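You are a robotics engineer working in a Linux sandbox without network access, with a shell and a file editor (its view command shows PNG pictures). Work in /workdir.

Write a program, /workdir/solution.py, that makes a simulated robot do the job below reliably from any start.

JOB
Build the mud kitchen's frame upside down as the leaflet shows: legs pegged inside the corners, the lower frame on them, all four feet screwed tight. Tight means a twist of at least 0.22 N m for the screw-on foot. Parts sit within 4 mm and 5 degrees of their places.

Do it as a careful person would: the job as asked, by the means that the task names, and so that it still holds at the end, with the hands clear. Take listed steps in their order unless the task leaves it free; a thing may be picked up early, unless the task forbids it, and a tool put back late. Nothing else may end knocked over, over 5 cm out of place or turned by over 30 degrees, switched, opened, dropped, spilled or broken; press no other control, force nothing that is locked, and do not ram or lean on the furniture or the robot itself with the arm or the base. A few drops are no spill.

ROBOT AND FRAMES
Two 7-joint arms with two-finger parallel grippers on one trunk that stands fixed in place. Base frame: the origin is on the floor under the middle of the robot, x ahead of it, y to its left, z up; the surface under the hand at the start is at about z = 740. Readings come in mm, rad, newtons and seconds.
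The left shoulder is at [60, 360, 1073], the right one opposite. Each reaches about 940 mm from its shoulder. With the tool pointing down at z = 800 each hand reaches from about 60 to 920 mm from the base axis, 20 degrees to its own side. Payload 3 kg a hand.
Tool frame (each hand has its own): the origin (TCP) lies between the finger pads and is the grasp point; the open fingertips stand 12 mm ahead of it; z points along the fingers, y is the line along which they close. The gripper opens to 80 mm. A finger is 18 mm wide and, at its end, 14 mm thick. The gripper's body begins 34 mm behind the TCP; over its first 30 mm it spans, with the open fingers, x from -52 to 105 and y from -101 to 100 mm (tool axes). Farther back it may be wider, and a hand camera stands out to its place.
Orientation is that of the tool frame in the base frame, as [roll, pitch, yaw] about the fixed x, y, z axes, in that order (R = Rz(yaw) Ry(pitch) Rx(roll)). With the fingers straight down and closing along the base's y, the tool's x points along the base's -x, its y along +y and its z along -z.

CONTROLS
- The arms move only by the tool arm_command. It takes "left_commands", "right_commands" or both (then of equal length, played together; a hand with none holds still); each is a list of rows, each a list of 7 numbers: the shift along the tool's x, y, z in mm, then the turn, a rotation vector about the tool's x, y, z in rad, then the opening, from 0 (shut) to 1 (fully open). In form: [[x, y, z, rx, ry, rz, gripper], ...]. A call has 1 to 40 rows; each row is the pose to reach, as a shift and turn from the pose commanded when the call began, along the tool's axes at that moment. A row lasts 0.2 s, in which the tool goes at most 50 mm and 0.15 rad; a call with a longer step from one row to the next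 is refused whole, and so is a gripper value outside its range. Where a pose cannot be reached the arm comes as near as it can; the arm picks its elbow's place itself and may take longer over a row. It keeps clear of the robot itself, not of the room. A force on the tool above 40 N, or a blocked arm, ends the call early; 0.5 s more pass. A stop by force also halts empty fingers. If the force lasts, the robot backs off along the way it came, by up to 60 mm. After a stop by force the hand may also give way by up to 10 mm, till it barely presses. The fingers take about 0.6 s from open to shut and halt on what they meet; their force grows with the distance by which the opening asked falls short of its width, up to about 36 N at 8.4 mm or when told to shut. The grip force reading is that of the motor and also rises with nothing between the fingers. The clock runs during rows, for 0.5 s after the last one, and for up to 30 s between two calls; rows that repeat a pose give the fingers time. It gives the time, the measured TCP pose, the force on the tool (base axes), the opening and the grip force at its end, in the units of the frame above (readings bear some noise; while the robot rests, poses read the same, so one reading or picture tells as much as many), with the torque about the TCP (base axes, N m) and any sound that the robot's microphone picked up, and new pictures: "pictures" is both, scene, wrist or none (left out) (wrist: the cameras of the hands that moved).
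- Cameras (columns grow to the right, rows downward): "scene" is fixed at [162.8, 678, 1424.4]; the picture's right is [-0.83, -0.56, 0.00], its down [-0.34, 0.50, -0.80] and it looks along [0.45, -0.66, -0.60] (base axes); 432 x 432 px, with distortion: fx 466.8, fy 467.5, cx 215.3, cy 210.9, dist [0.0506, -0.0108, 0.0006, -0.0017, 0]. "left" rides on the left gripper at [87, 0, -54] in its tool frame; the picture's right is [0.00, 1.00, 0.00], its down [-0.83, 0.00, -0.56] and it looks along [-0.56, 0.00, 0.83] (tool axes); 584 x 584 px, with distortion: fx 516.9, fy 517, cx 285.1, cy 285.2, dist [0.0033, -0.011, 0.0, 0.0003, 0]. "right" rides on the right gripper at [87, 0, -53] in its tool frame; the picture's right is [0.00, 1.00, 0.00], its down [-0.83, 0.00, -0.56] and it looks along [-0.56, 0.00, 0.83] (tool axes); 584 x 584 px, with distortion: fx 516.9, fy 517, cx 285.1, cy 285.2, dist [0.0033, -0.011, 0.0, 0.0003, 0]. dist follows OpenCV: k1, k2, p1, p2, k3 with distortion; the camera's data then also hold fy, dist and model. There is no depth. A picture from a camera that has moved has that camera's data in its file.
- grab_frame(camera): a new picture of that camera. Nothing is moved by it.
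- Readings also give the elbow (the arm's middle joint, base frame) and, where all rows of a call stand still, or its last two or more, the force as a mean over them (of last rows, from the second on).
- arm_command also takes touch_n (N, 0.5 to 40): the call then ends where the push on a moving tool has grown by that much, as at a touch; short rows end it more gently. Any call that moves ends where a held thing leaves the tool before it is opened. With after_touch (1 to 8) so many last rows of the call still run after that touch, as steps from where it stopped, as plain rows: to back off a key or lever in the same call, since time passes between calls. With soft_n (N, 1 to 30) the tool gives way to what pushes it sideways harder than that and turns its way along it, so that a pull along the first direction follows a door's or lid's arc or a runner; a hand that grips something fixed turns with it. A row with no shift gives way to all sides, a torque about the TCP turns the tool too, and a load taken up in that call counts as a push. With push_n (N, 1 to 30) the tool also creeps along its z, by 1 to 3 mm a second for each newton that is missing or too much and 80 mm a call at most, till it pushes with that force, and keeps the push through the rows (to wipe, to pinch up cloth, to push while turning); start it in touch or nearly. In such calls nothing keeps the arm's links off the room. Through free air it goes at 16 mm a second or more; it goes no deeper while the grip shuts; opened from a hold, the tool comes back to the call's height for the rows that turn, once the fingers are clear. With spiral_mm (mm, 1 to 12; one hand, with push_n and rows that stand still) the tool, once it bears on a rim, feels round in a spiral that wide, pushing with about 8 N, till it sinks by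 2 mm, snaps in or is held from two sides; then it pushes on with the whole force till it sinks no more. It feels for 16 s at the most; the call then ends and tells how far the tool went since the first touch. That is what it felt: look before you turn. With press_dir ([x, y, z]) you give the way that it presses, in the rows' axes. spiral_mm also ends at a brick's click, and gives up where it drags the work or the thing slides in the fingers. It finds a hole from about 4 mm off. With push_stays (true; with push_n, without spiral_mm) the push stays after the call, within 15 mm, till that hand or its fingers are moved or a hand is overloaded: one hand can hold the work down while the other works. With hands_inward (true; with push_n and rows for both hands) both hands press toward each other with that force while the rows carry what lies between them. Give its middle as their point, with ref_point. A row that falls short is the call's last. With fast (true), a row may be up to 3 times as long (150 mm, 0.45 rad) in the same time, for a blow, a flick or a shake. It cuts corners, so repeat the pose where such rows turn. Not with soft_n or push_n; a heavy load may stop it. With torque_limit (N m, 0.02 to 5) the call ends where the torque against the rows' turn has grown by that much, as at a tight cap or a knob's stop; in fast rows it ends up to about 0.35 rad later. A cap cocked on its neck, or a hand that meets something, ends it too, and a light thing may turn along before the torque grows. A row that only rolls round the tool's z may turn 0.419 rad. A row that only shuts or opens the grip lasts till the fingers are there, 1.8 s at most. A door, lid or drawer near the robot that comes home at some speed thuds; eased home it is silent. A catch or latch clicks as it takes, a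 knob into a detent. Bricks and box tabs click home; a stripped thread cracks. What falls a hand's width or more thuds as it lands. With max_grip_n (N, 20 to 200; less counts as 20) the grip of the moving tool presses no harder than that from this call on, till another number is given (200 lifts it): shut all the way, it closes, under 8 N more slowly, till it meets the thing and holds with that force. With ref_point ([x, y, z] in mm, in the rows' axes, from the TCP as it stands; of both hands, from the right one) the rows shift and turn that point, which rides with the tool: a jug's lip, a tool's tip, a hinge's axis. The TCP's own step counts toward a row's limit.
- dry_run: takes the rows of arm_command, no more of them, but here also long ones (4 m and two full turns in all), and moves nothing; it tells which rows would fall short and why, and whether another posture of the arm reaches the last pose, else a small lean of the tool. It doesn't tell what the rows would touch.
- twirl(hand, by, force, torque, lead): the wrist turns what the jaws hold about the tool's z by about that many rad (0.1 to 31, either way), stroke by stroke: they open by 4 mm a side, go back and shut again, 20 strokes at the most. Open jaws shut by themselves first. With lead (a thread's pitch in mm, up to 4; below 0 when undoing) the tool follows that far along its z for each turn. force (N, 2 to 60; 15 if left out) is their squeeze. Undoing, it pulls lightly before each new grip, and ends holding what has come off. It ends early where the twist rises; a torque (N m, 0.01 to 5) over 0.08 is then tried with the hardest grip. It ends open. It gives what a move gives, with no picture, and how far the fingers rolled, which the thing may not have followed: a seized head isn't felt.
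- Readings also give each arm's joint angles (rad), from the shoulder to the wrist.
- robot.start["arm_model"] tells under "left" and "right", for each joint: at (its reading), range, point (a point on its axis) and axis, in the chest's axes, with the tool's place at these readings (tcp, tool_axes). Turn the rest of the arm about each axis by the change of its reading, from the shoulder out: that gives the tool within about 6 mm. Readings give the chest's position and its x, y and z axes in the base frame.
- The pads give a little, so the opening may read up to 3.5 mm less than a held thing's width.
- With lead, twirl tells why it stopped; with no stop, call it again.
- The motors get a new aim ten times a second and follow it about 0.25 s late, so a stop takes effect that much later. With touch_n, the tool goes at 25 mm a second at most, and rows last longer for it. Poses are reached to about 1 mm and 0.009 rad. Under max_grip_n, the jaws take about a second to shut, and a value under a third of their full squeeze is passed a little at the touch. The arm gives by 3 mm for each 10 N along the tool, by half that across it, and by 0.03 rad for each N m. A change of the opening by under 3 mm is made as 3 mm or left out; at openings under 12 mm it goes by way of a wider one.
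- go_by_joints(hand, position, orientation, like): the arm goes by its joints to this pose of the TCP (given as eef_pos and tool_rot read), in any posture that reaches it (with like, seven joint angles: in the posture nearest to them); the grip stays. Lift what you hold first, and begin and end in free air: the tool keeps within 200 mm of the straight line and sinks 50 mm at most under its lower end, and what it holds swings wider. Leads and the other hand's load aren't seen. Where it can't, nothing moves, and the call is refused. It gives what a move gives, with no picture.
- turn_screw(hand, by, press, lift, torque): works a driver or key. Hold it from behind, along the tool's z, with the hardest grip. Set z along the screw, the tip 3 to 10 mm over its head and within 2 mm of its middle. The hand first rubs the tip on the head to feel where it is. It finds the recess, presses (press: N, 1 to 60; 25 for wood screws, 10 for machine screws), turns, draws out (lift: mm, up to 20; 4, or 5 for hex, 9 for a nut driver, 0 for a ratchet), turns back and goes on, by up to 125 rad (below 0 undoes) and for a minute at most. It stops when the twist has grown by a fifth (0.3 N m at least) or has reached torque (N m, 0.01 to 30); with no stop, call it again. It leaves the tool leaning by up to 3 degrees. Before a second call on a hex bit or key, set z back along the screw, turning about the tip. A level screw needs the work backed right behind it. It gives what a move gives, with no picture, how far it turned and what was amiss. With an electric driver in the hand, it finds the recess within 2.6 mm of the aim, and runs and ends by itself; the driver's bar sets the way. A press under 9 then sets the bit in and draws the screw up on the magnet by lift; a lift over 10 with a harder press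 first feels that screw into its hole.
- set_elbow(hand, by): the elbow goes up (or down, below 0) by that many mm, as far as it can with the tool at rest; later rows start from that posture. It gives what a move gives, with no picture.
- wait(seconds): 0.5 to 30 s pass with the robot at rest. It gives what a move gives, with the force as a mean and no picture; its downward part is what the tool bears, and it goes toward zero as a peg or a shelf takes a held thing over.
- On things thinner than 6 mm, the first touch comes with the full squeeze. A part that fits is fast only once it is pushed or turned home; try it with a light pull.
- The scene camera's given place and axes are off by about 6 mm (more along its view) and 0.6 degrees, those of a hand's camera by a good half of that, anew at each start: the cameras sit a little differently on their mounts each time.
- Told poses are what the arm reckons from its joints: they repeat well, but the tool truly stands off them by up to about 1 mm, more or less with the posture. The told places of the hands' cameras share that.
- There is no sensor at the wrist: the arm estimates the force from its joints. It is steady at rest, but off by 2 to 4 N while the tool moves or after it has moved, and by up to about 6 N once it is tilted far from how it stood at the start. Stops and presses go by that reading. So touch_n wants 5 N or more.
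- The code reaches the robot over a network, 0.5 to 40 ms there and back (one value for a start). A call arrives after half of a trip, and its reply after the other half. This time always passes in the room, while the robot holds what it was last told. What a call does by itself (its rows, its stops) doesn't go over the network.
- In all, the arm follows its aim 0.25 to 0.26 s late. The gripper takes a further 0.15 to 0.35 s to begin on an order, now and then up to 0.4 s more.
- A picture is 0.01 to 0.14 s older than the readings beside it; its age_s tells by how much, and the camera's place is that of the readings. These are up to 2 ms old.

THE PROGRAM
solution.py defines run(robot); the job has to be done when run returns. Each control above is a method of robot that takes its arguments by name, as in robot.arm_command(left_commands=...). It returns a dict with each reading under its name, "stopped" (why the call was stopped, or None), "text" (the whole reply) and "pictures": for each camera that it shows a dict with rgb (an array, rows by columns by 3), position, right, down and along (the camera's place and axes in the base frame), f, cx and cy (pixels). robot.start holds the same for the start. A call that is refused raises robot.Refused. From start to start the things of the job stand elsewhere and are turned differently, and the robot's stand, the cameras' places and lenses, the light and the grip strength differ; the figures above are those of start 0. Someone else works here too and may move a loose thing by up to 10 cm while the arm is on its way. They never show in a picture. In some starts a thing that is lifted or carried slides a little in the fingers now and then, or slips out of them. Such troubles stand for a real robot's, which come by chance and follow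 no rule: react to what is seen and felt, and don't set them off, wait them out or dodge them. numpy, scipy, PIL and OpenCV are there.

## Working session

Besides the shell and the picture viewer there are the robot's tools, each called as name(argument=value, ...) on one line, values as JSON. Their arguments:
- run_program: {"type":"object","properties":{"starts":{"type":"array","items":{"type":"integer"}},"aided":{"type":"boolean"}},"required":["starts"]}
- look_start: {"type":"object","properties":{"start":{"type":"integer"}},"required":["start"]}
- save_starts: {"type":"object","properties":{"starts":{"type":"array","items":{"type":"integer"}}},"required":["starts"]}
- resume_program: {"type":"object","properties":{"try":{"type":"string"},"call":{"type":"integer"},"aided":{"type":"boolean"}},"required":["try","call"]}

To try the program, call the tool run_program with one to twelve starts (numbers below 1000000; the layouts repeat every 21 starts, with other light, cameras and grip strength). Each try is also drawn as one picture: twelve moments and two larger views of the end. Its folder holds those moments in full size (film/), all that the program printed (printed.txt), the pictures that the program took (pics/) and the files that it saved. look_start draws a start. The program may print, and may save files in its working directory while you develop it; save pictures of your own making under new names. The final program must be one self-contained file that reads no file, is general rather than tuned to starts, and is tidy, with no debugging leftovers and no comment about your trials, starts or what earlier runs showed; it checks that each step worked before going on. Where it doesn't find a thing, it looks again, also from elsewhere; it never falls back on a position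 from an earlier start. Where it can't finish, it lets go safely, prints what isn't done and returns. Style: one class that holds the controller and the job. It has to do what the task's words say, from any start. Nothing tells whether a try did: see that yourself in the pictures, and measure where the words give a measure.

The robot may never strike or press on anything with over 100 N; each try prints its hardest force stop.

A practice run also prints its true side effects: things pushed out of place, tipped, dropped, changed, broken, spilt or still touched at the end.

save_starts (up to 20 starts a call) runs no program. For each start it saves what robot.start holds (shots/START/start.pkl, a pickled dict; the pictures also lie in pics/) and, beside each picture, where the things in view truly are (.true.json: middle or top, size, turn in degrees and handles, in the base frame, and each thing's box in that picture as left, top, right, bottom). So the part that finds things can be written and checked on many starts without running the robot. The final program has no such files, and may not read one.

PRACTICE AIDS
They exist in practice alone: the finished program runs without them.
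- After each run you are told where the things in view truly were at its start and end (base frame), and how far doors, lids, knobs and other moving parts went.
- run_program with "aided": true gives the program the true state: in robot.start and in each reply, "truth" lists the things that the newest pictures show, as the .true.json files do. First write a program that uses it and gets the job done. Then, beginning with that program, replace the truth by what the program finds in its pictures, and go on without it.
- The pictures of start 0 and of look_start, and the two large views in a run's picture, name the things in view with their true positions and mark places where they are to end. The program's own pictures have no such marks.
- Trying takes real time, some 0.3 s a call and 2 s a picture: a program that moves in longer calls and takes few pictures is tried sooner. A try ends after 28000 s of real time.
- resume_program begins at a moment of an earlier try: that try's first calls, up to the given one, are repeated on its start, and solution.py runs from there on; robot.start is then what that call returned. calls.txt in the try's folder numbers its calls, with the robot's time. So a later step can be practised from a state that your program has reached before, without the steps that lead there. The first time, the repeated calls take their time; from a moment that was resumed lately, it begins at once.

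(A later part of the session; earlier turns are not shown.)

```bash
cd /workdir; ls; wc -l src/*.py; cat src/00_head.py
```

```text
__pycache__
bak
base.py
dev.py
devtail.py
ex1.py
ex10.py
ex11.py
ex12.py
ex13.py
ex2.py
ex3.py
ex4.py
ex5.py
ex6.py
ex7.py
ex8.py
ex9.py
exlib.py
kin.py
kin.sh
layouts.py
mk.sh
mont.py
pics
pk.py
runs
s0.py
sab.py
shots
show.py
solution.py
src
start0
stats.py
sub.py
sv.py
tmp
  294 src/00_head.py
  228 src/10_motion.py
  186 src/20_vision.py
  244 src/30_find.py
  242 src/40_plan.py
  188 src/50_handle.py
  287 src/60_job.py
   32 src/70_run.py
 1701 total
"""Builds the mud kitchen's frame upside down: legs, pegs, long rails, short rails, feet.

Lengths are in mm and angles in rad. A pose is a place p and a rotation matrix R in the base frame.
Parts are found in the hand cameras' pictures by colour, and measured by fitting their edges.
"""
import contextlib
import functools
import itertools
from types import SimpleNamespace

import cv2
import numpy as np
from scipy import ndimage
from scipy.optimize import linear_sum_assignment
from scipy.spatial.transform import Rotation

HANDS = ('left', 'right')
SENSE = {'left': -1, 'right': 1}
X, Y, Z = np.eye(3)
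DOWN = np.diag([-1.0, 1.0, -1.0])
DEG = np.pi / 180
NOTHING = np.zeros((0, 5, 3))

TABLE = 740.0
FRAME_TOP, FRAME_FLOOR = 66.0, 10.0
SOCKET_X, SOCKET_Y = 148.5, 88.5
LEG_WOOD, LEG_TIP, LEG_HOLE = 170.0, 199.0, 30.0
PEG_HEAD, PEG_SHAFT = 27.3, 56.0
FOOT_HEIGHT, THREAD_PITCH = 20.3, 1.25
RAIL_LEVEL, RAIL_GRIP = 189.0, 61.0
FRAME_LIFT = 32.0
RAIL_HALF = {'long rail': SOCKET_X + 15, 'short rail': SOCKET_Y + 15}

UPPER_ARM, FOREARM, FOREARM_BEND, WRIST_OFFSET, HAND_LENGTH = 326.6, 392.8, 0.2116, 88.0, 207.0
SPANS = 250.0, UPPER_ARM + FOREARM - 8


class Record(SimpleNamespace):
    """Named values. Two records are equal only if they are the same one."""

    __eq__, __ne__, __hash__ = object.__eq__, object.__ne__, object.__hash__


def turn(vector):
    return Rotation.from_rotvec(vector).as_matrix()


def turn_of(R):
    return Rotation.from_matrix(R).as_rotvec()


def unit(v):
    return v / np.maximum(np.linalg.norm(v, axis=-1, keepdims=True), 1e-9)


def wrap(angle, period=2 * np.pi):
    return (angle + period / 2) % period - period / 2


def heading(v):
    return np.arctan2(v[1], v[0])


def pose_in(outer, p, R):
    """Poses given in the frame of something, in the base frame."""
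    return outer.p + p @ outer.R.T, outer.R @ R


def aim(yaw, tilt=0.0):
    """The tool pointing down, turned by yaw, with its tip swung by tilt away from its camera."""
    return turn(Z * yaw) @ turn(-Y * tilt) @ DOWN


def prism(outline, low, high, axis=2, smooth=False):
    """A convex solid: a counter-clockwise outline drawn out along an axis."""
    outline = np.asarray(outline, float)
    count = len(outline)
    corners = np.vstack([np.c_[outline, np.full(count, end)] for end in (low, high)])
    along = np.roll(outline, -1, 0) - outline
    normals = np.vstack([unit(np.c_[along[:, 1], -along[:, 0], np.zeros(count)]), -Z, Z])
    corners, normals = np.roll(corners, axis + 1, 1), np.roll(normals, axis + 1, 1)
    return Record(corners=corners, normals=normals, offsets=(corners @ normals.T).max(0), smooth=smooth)


def box(xs, ys, zs):
    (x0, x1), (y0, y1) = sorted(xs), sorted(ys)
    return prism([(x0, y0), (x1, y0), (x1, y1), (x0, y1)], *sorted(zs))


def rod(radius, low, high, axis=2, sides=16):
    angles = (np.arange(sides) + 0.5) * 2 * np.pi / sides
    outline = np.c_[np.cos(angles), np.sin(angles)] * radius / (np.cos(np.pi / sides) if sides < 16 else 0.99)
    return prism(outline, low, high, axis, smooth=sides >= 16)


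def depth_in(solids, points):
    """How deep each point lies in the solids; below zero outside them."""
    return np.max([(s.offsets - points @ s.normals.T).min(-1) for s in solids], 0)


def blocks_of(solids):
    """The solids' bounding blocks. A block is 5 rows: its three axes, its middle and its half sizes."""
    bounds = [(s.corners.min(0), s.corners.max(0)) for s in solids]
    return np.array([np.vstack([np.eye(3), (low + high) / 2, (high - low) / 2]) for low, high in bounds])


def blocks_at(blocks, p, R):
    """The blocks carried to one pose or to many."""
    moved = blocks[:, :4] @ np.swapaxes(R, -1, -2)[..., None, :, :]
    moved[..., 3, :] += p[..., None, :]
    return np.concatenate([moved, np.broadcast_to(blocks[:, 4:], moved[..., :1, :].shape)], -2)


def gaps(moving, fixed, far=60.0):
    """For each set of moving blocks, how near it comes to the fixed ones; below zero if they overlap."""
    if len(moving) > 150:
        return np.concatenate([gaps(moving[i:i + 150], fixed, far) for i in range(0, len(moving), 150)])
    offset = fixed[:, 3] - moving[:, :, None, 3]
    spans = [(np.abs(b[..., :3, :]) * b[..., 4, :, None]).sum(-2) for b in (moving, fixed)]
    i, j, k = np.nonzero((np.abs(offset) - spans[0][:, :, None] - spans[1]).max(-1) < far)
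    a, b = moving[i, j], fixed[k]
    crossed = np.cross(a[:, :3, None], b[:, None, :3]).reshape(-1, 9, 3)
    axes = np.concatenate([a[:, :3], b[:, :3], unit(crossed)], 1)
    extent = sum((np.abs(axes @ c[:, :3].transpose(0, 2, 1)) * c[:, None, 4]).sum(2) for c in (a, b))
    apart = np.abs((axes * offset[i, j, k][:, None]).sum(2)) - extent
    apart[np.linalg.norm(axes, axis=2) < 0.5] = -np.inf
    result = np.full(len(moving), far)
    np.minimum.at(result, i, apart.max(1))
    return result


def shape(solids, holes=(), step=5.0):
    """The solids with sample points on their outer edges and on the rims of their holes."""
    samples = []
    for solid in solids:
        count = len(solid.corners) // 2
        for i in range(count):
            j = (i + 1) % count
            edges = [(i, j, i, count), (count + i, count + j, i, count + 1)]
            if not solid.smooth:
                edges.append((j, count + j, i, j))
            for a, b, first, second in edges:
                a, b = solid.corners[a], solid.corners[b]
                pieces = max(2, round(np.linalg.norm(b - a) / step))
                for t in (np.arange(pieces) + 0.5) / pieces:
                    samples.append([a + t * (b - a), unit(b - a), solid.normals[first], solid.normals[second]])
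    samples = np.array(samples)
    points, _, first, second = samples.transpose(1, 0, 2)
    covered = [depth_in(solids, points + 0.4 * first * a + 0.4 * second * b) > 0 for a, b in ((1, -1), (-1, 1))]
    samples = list(samples[~np.any(covered, 0)])
    for centre, normal, radius in holes:
        across = np.roll(normal, 1)
        for angle in np.arange(12) * np.pi / 6:
            spoke = turn(normal * angle) @ across
            samples.append([centre + radius * spoke, np.cross(normal, spoke), normal, normal])
    corners = np.vstack([s.corners for s in solids])
    return Record(solids=solids, holes=holes, samples=np.array(samples), blocks=blocks_of(solids),
                  corners=corners, bounds=box(*zip(corners.min(0), corners.max(0))))


def part_shapes():
    signs = list(itertools.product((1, -1), repeat=2))
    walls = (FRAME_FLOOR, FRAME_TOP)
    frame = [box((-180, 180), (-120, 120), (0, FRAME_FLOOR)), box((-8, 8), (-104, 104), walls)]
    for s in (1, -1):
        frame += [box((-180, 180), (104 * s, 120 * s), walls), box((164 * s, 180 * s), (-104, 104), walls)]
    for s, t in signs:
        frame += [box((119 * s, 164 * s), (59 * t, 73 * t), walls), box((119 * s, 133 * s), (73 * t, 104 * t), walls)]
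    peg_holes = [(np.array([180 * s, SOCKET_Y * t, FRAME_FLOOR + LEG_HOLE]), X * s, 4.8) for s, t in signs]
    shapes = {
        'frame': shape(frame, peg_holes, step=8.0),
        'leg': shape([box((-15, 15), (-15, 15), (0, LEG_WOOD)), rod(4, LEG_WOOD, LEG_TIP)],
                     [(np.array([15 * s, 0, LEG_HOLE]), X * s, 4.8) for s in (1, -1)], step=4.0),
        'peg': shape([rod(10.62, -PEG_HEAD, 0, axis=0, sides=8), rod(4, 0, PEG_SHAFT - 4, axis=0),
                      rod(2, PEG_SHAFT - 0.5, PEG_SHAFT, axis=0)], step=2.5),
        'foot': shape([rod(16.9, 0, 17, sides=24), rod(15, 17, FOOT_HEIGHT, sides=24)]),
    }
    for kind, tongue in (('long rail', (-9, 0)), ('short rail', (0, 9))):
        half = RAIL_HALF[kind]
        solids = [box((31 - half, half - 31), (-15, 15), (-9, 9))]
        solids += [box((s * (half - 31), s * half), (-15, 15), tongue) for s in (1, -1)]
        holes = [(np.array([s * (half - 15), 0, z]), Z * t, 4.8) for s in (1, -1) for z, t in zip(tongue, (-1, 1))]
        shapes[kind] = shape(solids, holes, step=4.0)
    shapes['leaflet'] = shape([prism([(1, -95), (261, 55), (260, 57), (0, -93)], -210, 210, axis=1),
                               box((-93, 95), (-210, 210), (0, 1))], step=12.0)
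    board = blocks_of([box((-5, 30), (-215, 215), (5, 310))])
    shapes['leaflet'].blocks = blocks_at(board, -95 * X, turn(Y * 30 * DEG))
    return shapes


@functools.lru_cache(256)
def hand_solids(opening):
    """The two fingers and then the rest of the hand, in the tool frame."""
    half = opening / 2
    solids = [box((-9.5, 9.5), (s * half, s * (half + 15)), (-10, 12)) for s in (1, -1)]
    solids += [box((-11, 11), (s * half, s * (half + 27)), (-34, -10)) for s in (1, -1)]
    return solids + [box((-24, 24), (-101, 101), (-100, -34)), box((-53, -24), (-21, 21), (-85, -41)),
                     box((24, 100), (-17, 17), (-100, -47)), box((100, 113), (-17, 17), (-85, -53)),
                     box((-48, 48), (-92, 92), (-140, -100)), box((-50, 50), (-50, 50), (-300, -140))]


def grasp_set(kind, width, opening, fitting, fetching):
    """Tool poses in the part's frame: first those with which it can be fitted, then those that only fetch it.

    Each group lists points, yaws and tilts. Grasps in which the hand would meet the part are left out.
    """
    groups = [list(itertools.product(*group)) for group in fitting + fetching]
    points, yaws, tilts = (np.array(column, float) for column in zip(*itertools.chain(*groups)))
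    turns = np.array([aim(yaw * DEG, tilt * DEG) for yaw, tilt in zip(yaws, tilts)])
    fits = np.arange(len(points)) < sum(map(len, groups[:len(fitting)]))
    kept = fits | (gaps(blocks_at(hand_blocks(opening)[4:], points, turns), SHAPES[kind].blocks) > 3)
    aside = np.linalg.norm(points[:, :2], axis=1) if 'rail' in kind else np.abs(points[:, 2] - points[0, 2])
    cost = 0.06 * aside + 12 * DEG * np.abs(tilts - tilts[0]) * fits
    return Record(width=width, opening=opening, p=points[kept], R=turns[kept], fits=fits[kept], cost=cost[kept])


def part_grasps():
    quarters, halves, slight = range(0, 360, 90), (0, 180), range(-45, 46, 15)
    grasps = {
        'frame': grasp_set('frame', 16, 50, [([(0, 0, 52)], (90, 270), [0])], [([(0, 0, 54)], (90, 270), (-15, 15))]),
        'leg': grasp_set('leg', 29.7, 50, [([(0, 0, 168)], quarters, [0]), ([(0, 0, 165)], quarters, (-30, -15, 15, 30))],
                         [([(0, 0, 160), (0, 0, 135), (0, 0, 100)], quarters, range(-150, 151, 15))]),
        'peg': grasp_set('peg', 21, 42, [([(-15, 0, 4.5)], [0], (20, 14))], [([(-14, 0, 2)], halves, slight)]),
        'foot': grasp_set('foot', 32.5, 50, [([(0, 0, 15.5)], range(0, 360, 15), [0])],
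                          [([(0, 0, 10)], range(0, 360, 15), range(-165, 181, 15))]),
    }
    for kind, half in RAIL_HALF.items():
        inner = half - 15 - RAIL_GRIP
        grasps[kind] = grasp_set(kind, 29.6, 42, [([(-inner, 0, 6)], [0], [0]), ([(inner, 0, 6)], [180], [0])],
                                 [([(x, 0, 4) for x in np.linspace(42 - half, half - 42, 7)], halves, slight)])
    return grasps


def frame_seats():
    """Where each part belongs, in the frame's axes, and by which turns it looks the same there."""
    seats = []
    for s in (1, -1):
        seats += [('long rail', (0, SOCKET_Y * s, RAIL_LEVEL), 0, 2), ('short rail', (SOCKET_X * s, 0, RAIL_LEVEL), 90, 2)]
        for y in (SOCKET_Y, -SOCKET_Y):
            seats += [('leg', (SOCKET_X * s, y, FRAME_FLOOR), 0, 2), ('foot', (SOCKET_X * s, y, RAIL_LEVEL + 9), 0, 4),
                      ('peg', (180 * s, y, FRAME_FLOOR + LEG_HOLE), 90 + 90 * s, 1)]
    return [Record(kind=kind, p=np.array(p, float), R=turn(Z * yaw * DEG), part=None, done=False, tries=0,
                   alike=turn(Z * np.arange(count)[:, None] * 2 * np.pi / count)) for kind, p, yaw, count in seats]


class Setback(Exception):
    """A step didn't work; the text tells how."""


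@functools.lru_cache(256)
def hand_blocks(opening):
    return blocks_of(hand_solids(opening))


SHAPES = part_shapes()
GRASPS = part_grasps()
BUILT = np.concatenate([blocks_of([SHAPES['frame'].bounds])]
                       + [blocks_at(SHAPES[seat.kind].blocks, seat.p, seat.R) for seat in frame_seats()])
UNKNOWN, GREEN, WOOD, RED, BLACK, PALE = range(6)
LOOKS = {'frame': [(box((-180, 180), (-120, 120), (0, FRAME_TOP)), WOOD)],
         'long rail': [(box((-163, 163), (-15, 15), (-9, 9)), WOOD)],
         'leg': [(SHAPES['leg'].solids[0], WOOD)],
         'short rail': [(box((-103, 103), (-15, 15), (-9, 9)), WOOD)],
         'peg': [(SHAPES['peg'].solids[0], RED), (rod(5, 0, PEG_SHAFT, axis=0), WOOD)],
         'foot': [(rod(17, 0, FOOT_HEIGHT), BLACK)],
         'leaflet': [(box((-95, 95), (-210, 210), (0, 20)), None)]}
CELL = 3.0
WORKSPACE = (300, 1260), (-860, 860)
ORDER = ('leg', 'peg', 'long rail', 'short rail', 'foot')
COUNT = {'frame': 1, 'long rail': 2, 'leg': 4, 'short rail': 2, 'peg': 4, 'foot': 4}
UPRIGHT, FLIPPED, ON_SIDE, ON_FACE = turn(np.array([(0, 0, 0), (180, 0, 0), (90, 0, 0), (0, 90, 0)]) * DEG)
RESTS = {'frame': [UPRIGHT], 'long rail': [UPRIGHT, FLIPPED, ON_SIDE], 'leg': [UPRIGHT, ON_SIDE],
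         'short rail': [UPRIGHT, FLIPPED, ON_SIDE], 'peg': [UPRIGHT], 'foot': [UPRIGHT, ON_SIDE]}
ON_TABLE = [5, 5, 0.1, 0.001, 0.001, 0.1]
WRIST_BLOCKS = blocks_of([box((-50, 90), (-54, 54), (-54, 54))])
FOREARM_BLOCKS = blocks_of([box((-130, 50), (30, 134), (-52, 52)), box((-270, -130), (-30, 115), (-56, 56)),
                            box((-440, -220), (-85, 85), (-60, 130))])

SURVEY = [(550, -50, 30), (350, 50, 30), (650, 50, 60), (550, 350, 60), (550, 450, -90), (650, 450, -60),
          (650, 650, -30), (400, 600, -30)]
UNSEEN = blocks_of([box((380, 1200), (-800, 800), (TABLE, TABLE + 225))])
CAMERA_PLACE, CAMERA_AXIS = np.array([86.6, 0, -53.5]), np.array([-0.562, 0, 0.827])
IN_HAND = {'frame': [1, 2, 0.5, 0.005, 0.01, 0.01], 'leg': [2, 2, 1, 0.02, 0.02, 0.02],
           'peg': [0.01, 2, 0.01, 0.0001, 0.0001, 0.0001], 'foot': [2, 2, 0.05, 0.0005, 0.0005, 0.0001],
           'long rail': [1, 2, 0.3, 0.005, 0.02, 0.03], 'short rail': [1, 2, 0.3, 0.005, 0.02, 0.03]}
SLID = [4, 2, 4, 0.02, 0.1, 0.02]
PROBES = 2.2 * np.array([(0, 0, 0), (1, 0, 0), (-1, 0, 0), (0, 1, 0), (0, -1, 0), (1, 1, 0), (-1, -1, 0), (1, -1, 0),
                         (-1, 1, 0), (0, 2, 0), (0, -2, 0)])
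PEG_PROBES = (0, 0), (2.5, 0), (-2.5, 0), (1.5, 2.5), (1.5, -2.5), (5, 0)
LEAST_QUALITY = {'leg': 0.5, 'peg': 0.3, 'long rail': 0.3, 'short rail': 0.3, 'foot': 0.5}
STROKE, FOOT_TWIST = 5.3, 0.3
MOST_STEPS, MOST_SETBACKS, MOST_TRIES = 120, 14, 3
```

```bash
cd /workdir; cat src/10_motion.py
```

```text
class Builder:
    """The controller and the job."""

    def __init__(self, robot):
        self.robot = robot
        self.now = robot.start
        self.arms = robot.start['arm_model']
        self.shoulder = {hand: np.add(self.arms[hand]['point'][0], robot.start['chest position']) for hand in HANDS}
        self.opening = {hand: self.width(hand) for hand in HANDS}
        self.mount = {hand: np.zeros(6) for hand in HANDS}
        self.bias = {hand: np.zeros(3) for hand in HANDS}
        self.held = {hand: None for hand in HANDS}
        self.table_tint = {}
        self.parts = []
        self.table_top = self.table_area = None
        self.frame = None
        self.seats = frame_seats()
        self.work_pose = None
        self.failures = []
        self.unseen = UNSEEN
        self.attempt = None

    # ---------------------------------------------------------------- readings and plain moves

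    def tool(self, hand):
        return (self.now[hand + '_eef_pos'] + self.bias[hand],
                Rotation.from_euler('xyz', self.now[hand + '_tool_rot']).as_matrix())

    def width(self, hand):
        return float(self.now[hand + '_grip_width'])

    def force(self, hand):
        return np.array(self.now[hand + '_contact_force'])

    def take(self, reply):
        """Keeps a reply's readings, and lets what the hands hold ride along."""
        self.now = reply
        for hand, part in self.held.items():
            if part is not None:
                p, R = self.tool(hand)
                part.p, part.R = p + R @ part.in_hand[0], R @ part.in_hand[1]
        return reply['stopped']

    def rows(self, hand, places, turns):
        p, R = self.tool(hand)
        opening = np.full(len(places), np.clip(self.opening[hand] / 80, 0, 1))
        return np.c_[(places - p) @ R, turn_of(R.T @ turns), opening].tolist()

    def follow(self, hand, places, turns, **options):
        """Runs through the poses, one a row. Returns why the arm stopped early, if it did."""
        while len(places):
            swing = np.linalg.norm(turn_of(self.tool(hand)[1].T @ turns[:40]), axis=1)
            count = int(np.argmax(np.r_[swing, np.inf] > 2.9))
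            rows = self.rows(hand, places[:count], turns[:count])
            stopped = self.take(self.robot.arm_command(**{hand + '_commands': rows}, **options))
            if stopped:
                return stopped
            places, turns = places[count:], turns[count:]
        return None

    @staticmethod
    def line(start, end, step=42.0, spin=0.0):
        """Poses from start to end, at most step apart; spin is the part of the turn that is about the vertical."""
        (p0, R0), (p1, R1) = start, end
        rest = turn_of(R0.T @ turn(-Z * spin) @ R1)
        count = int(max(np.linalg.norm(p1 - p0) / step, (np.linalg.norm(rest) + abs(spin)) / 0.135)) + 1
        t = np.arange(1, count + 1)[:, None] / count
        return p0 + t * (p1 - p0), turn(t * spin * Z) @ R0 @ turn(t * rest)

    def move(self, hand, p, R=None, step=42.0, **options):
        here = self.tool(hand)
        return self.follow(hand, *self.line(here, (p, here[1] if R is None else R), step), **options)

    def shift(self, hand, by, step=42.0, **options):
        return self.move(hand, self.tool(hand)[0] + by, step=step, **options)

    def set_jaws(self, hand, opening, **options):
        self.opening[hand] = opening
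        return self.shift(hand, np.zeros(3), **options)

    def roll(self, hand, angle, lead=0.0):
        """Turns the tool about its own axis, and advances it by lead for each full turn."""
        count = int(abs(angle) / 0.41) + 1
        rows = [[0, 0, lead * part / (2 * np.pi), 0, 0, part, self.opening[hand] / 80]
                for part in (angle * (i + 1) / count for i in range(count))]
        return self.take(self.robot.arm_command(**{hand + '_commands': rows}))

    def wind_back(self, hand):
        """Rolls the wrist to where it has most of its turn before it."""
        self.roll(hand, self.twist_range(hand)[0] + 0.15 - SENSE[hand] * self.now[hand + '_joint angles'][6])

    # ---------------------------------------------------------------- reach and room

    def posture(self, hand, p, R):
        """The elbow-up posture at one pose or many. Its slack, in mm, is below zero where the arm can't do it."""
        shoulder = self.shoulder[hand]
        z = R[..., 2]
        flange = p - HAND_LENGTH * z
        forearm = (flange - shoulder) * (1, 1, 0)
        for _ in range(8):
            out = unit(forearm - z * (forearm * z).sum(-1, keepdims=True))
            wrist = flange - WRIST_OFFSET * out
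            span = np.linalg.norm(wrist - shoulder, axis=-1, keepdims=True)
            ahead = (wrist - shoulder) / span
            above = unit(Z - ahead * ahead[..., 2:])
            length = span.clip(200, UPPER_ARM + FOREARM)
            lift = np.arccos(np.clip((UPPER_ARM ** 2 + length ** 2 - FOREARM ** 2) / (2 * UPPER_ARM * length), -1, 1))
            elbow = shoulder + UPPER_ARM * (ahead * np.cos(lift) + above * np.sin(lift))
            dip = np.arcsin(UPPER_ARM * np.sin(lift) / FOREARM) - FOREARM_BEND
            forearm = ahead * np.cos(dip) - above * np.sin(dip)
        bend = np.arccos(np.clip((forearm * z).sum(-1), -1, 1))
        low, high = self.twist_range(hand)
        twist = np.arctan2((out * R[..., 1]).sum(-1), -(out * R[..., 0]).sum(-1))
        twist = wrap(twist - (low + high) / 2) + (low + high) / 2
        span = span[..., 0]
        slack = np.min([SPANS[1] - span, span - SPANS[0], 300 * (bend - 0.25),
                        300 * (twist - low - 0.12), 300 * (high - 0.12 - twist),
                        300 * ((unit(out * (1, 1, 0)) * ahead).sum(-1) - 0.2)], 0)
        return Record(slack=slack, span=span, twist=twist, forearm=forearm, wrist=wrist, out=out,
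                      azimuth=np.arctan2(out[..., 1], out[..., 0]))

    def within_reach(self, hand, p, R):
        """The place, shifted level toward or away from the shoulder as far as the arm's length asks."""
        span = self.posture(hand, p, R).span
        return p + unit((self.shoulder[hand] - p) * (1, 1, 0)) * 1.1 * (span - np.clip(span, SPANS[0] + 5, SPANS[1] - 10))

    def arm_blocks(self, hand, places, turns, opening):
        """The blocks that hand, wrist and forearm fill at these poses."""
        posture = self.posture(hand, places, turns)
        inward = np.cross(posture.out, turns[..., 2]) * SENSE[hand]
        blocks = [blocks_at(hand_blocks(round(opening)), places, turns)]
        for shape_blocks, along in ((WRIST_BLOCKS, posture.out), (FOREARM_BLOCKS, posture.forearm)):
            blocks.append(blocks_at(shape_blocks, posture.wrist, np.stack([along, inward, np.cross(along, inward)], -1)))
        return np.concatenate(blocks, 1)

    def obstacles(self, without=(), parts=None):
        blocks = [blocks_at(SHAPES[part.kind].blocks, part.p, part.R)
                  for part in (self.parts if parts is None else parts) if part not in without]
        return np.concatenate(blocks + [NOTHING])

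    def room(self, hand, places, turns):
        """How clear the arm and its load stay of all else at each of these poses."""
        other = self.other(hand)
        fixed = self.obstacles(without=[self.held[hand]])
        p, R = self.tool(other)
        fixed = np.concatenate([fixed, self.unseen, self.arm_blocks(other, p[None], R[None], self.width(other))[0]])
        moving = self.arm_blocks(hand, places, turns, max(self.width(hand), self.opening[hand]))
        part = self.held[hand]
        if part is not None:
            load = blocks_at(SHAPES[part.kind].blocks, places + turns @ part.in_hand[0], turns @ part.in_hand[1])
            moving = np.concatenate([moving, load], 1)
        return np.minimum(gaps(moving, fixed), self.headroom(moving))

    @staticmethod
    def headroom(blocks):
        """How far each set of blocks stays above the table."""
        return (blocks[..., 3, 2] - (np.abs(blocks[..., :3, 2]) * blocks[..., 4, :]).sum(-1)).min(-1) - TABLE

    @staticmethod
    def other(hand):
        return HANDS[1 - HANDS.index(hand)]

    def twist_range(self, hand):
        return np.sort(np.multiply(self.arms[hand]['range'][6], SENSE[hand]))

    def upright(self, hand, p, twist):
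        """The tool pointing down, as near to the place as the arm reaches, with the wrist rolled so."""
        p = self.within_reach(hand, p, DOWN)
        return p, turn(Z * (self.posture(hand, p, DOWN).twist - twist)) @ DOWN

    def detours(self, hand, start, goal):
        """Lists of poses that lead from start to goal, the low and direct ones first."""
        yield [start, goal]
        ends, low = (start, goal), max(start[0][2], goal[0][2])
        twists = np.clip([self.posture(hand, *end).twist for end in ends], *(self.twist_range(hand) + (0.5, -0.5)))
        for by_hub, height in itertools.product((False, True), np.arange(low, max(low + 1, 1220), 30)):
            hub = [self.upright(hand, np.array([500, -250 * SENSE[hand], height]), twist) for twist in twists] * by_hub
            first, last = ((self.within_reach(hand, np.r_[p[:2], height], R), R) for p, R in ends)
            yield [start, first, *hub, last, goal]
            if max(R[2, 2] for _, R in ends) > -0.99:
                rise, fall = ((np.r_[p[:2], min(height, p[2] + 30)], R) for p, R in ends)
                first, last = (self.upright(hand, np.r_[p[:2], height], twist) for (p, _), twist in zip(ends, twists))
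                yield [start, rise, first, *hub, last, fall, goal]

    def route(self, hand, goal):
        """The poses of a clear way from here to the goal, or None. Only near its ends may it be tight."""
        def poses(stops, step):
            pieces = [self.line(a, b, step, self.spin(hand, a, b)) for a, b in zip(stops, stops[1:])]
            return [np.concatenate(x) for x in zip(*pieces)]

        start, narrow = self.tool(hand), None
        ends = np.array([start[0], goal[0]]), np.array([start[1], goal[1]])
        near_ends = np.minimum(self.room(hand, *ends) - 1, 6)
        slack = min(0, self.posture(hand, *ends).slack.min()) - 4
        for stops in self.detours(hand, start, goal):
            places, turns = poses(stops, 12.0)
            if self.posture(hand, places, turns).slack.min() > slack:
                needed = np.min([room + 0.25 * np.linalg.norm((places - p)[:, :2], axis=1)
                                 + 25 * np.linalg.norm(turn_of(R.T @ turns), axis=1)
                                 for room, p, R in zip(near_ends, *ends)], 0)
                room = self.room(hand, places, turns)
                if np.all(room > np.minimum(needed, 22)):
                    return poses(stops, 42.0)
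                if narrow is None and np.all(room > np.minimum(needed, 9)):
                    narrow = poses(stops, 25.0)
        return narrow

    def spin(self, hand, start, end):
        """The turn about the vertical from start to end, the way round that the wrist allows."""
        a, b = self.posture(hand, *start), self.posture(hand, *end)
        expected = b.azimuth - a.azimuth - (b.twist - a.twist)
        return expected + wrap(heading(end[1][:, 1]) - heading(start[1][:, 1]) - expected)

    def travel(self, hand, p, R):
        """Goes through free air to the pose. Tells whether it got there."""
        way = self.route(hand, (p, R))
        if way is None or self.follow(hand, *way):
            return False
        here, facing = self.tool(hand)
        return np.linalg.norm(here - p) < 10 and np.linalg.norm(turn_of(facing.T @ R)) < 0.06

    def look(self, hand):
        """Takes a picture, and brings the hand's readings into line with the camera's told place."""
        view = self.make_view(hand, self.robot.grab_frame(camera=hand)['pictures'][hand])
        p, R = self.tool(hand)
        self.bias[hand] += 0.25 * (view.told_p - p - R @ CAMERA_PLACE)
        return view
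```

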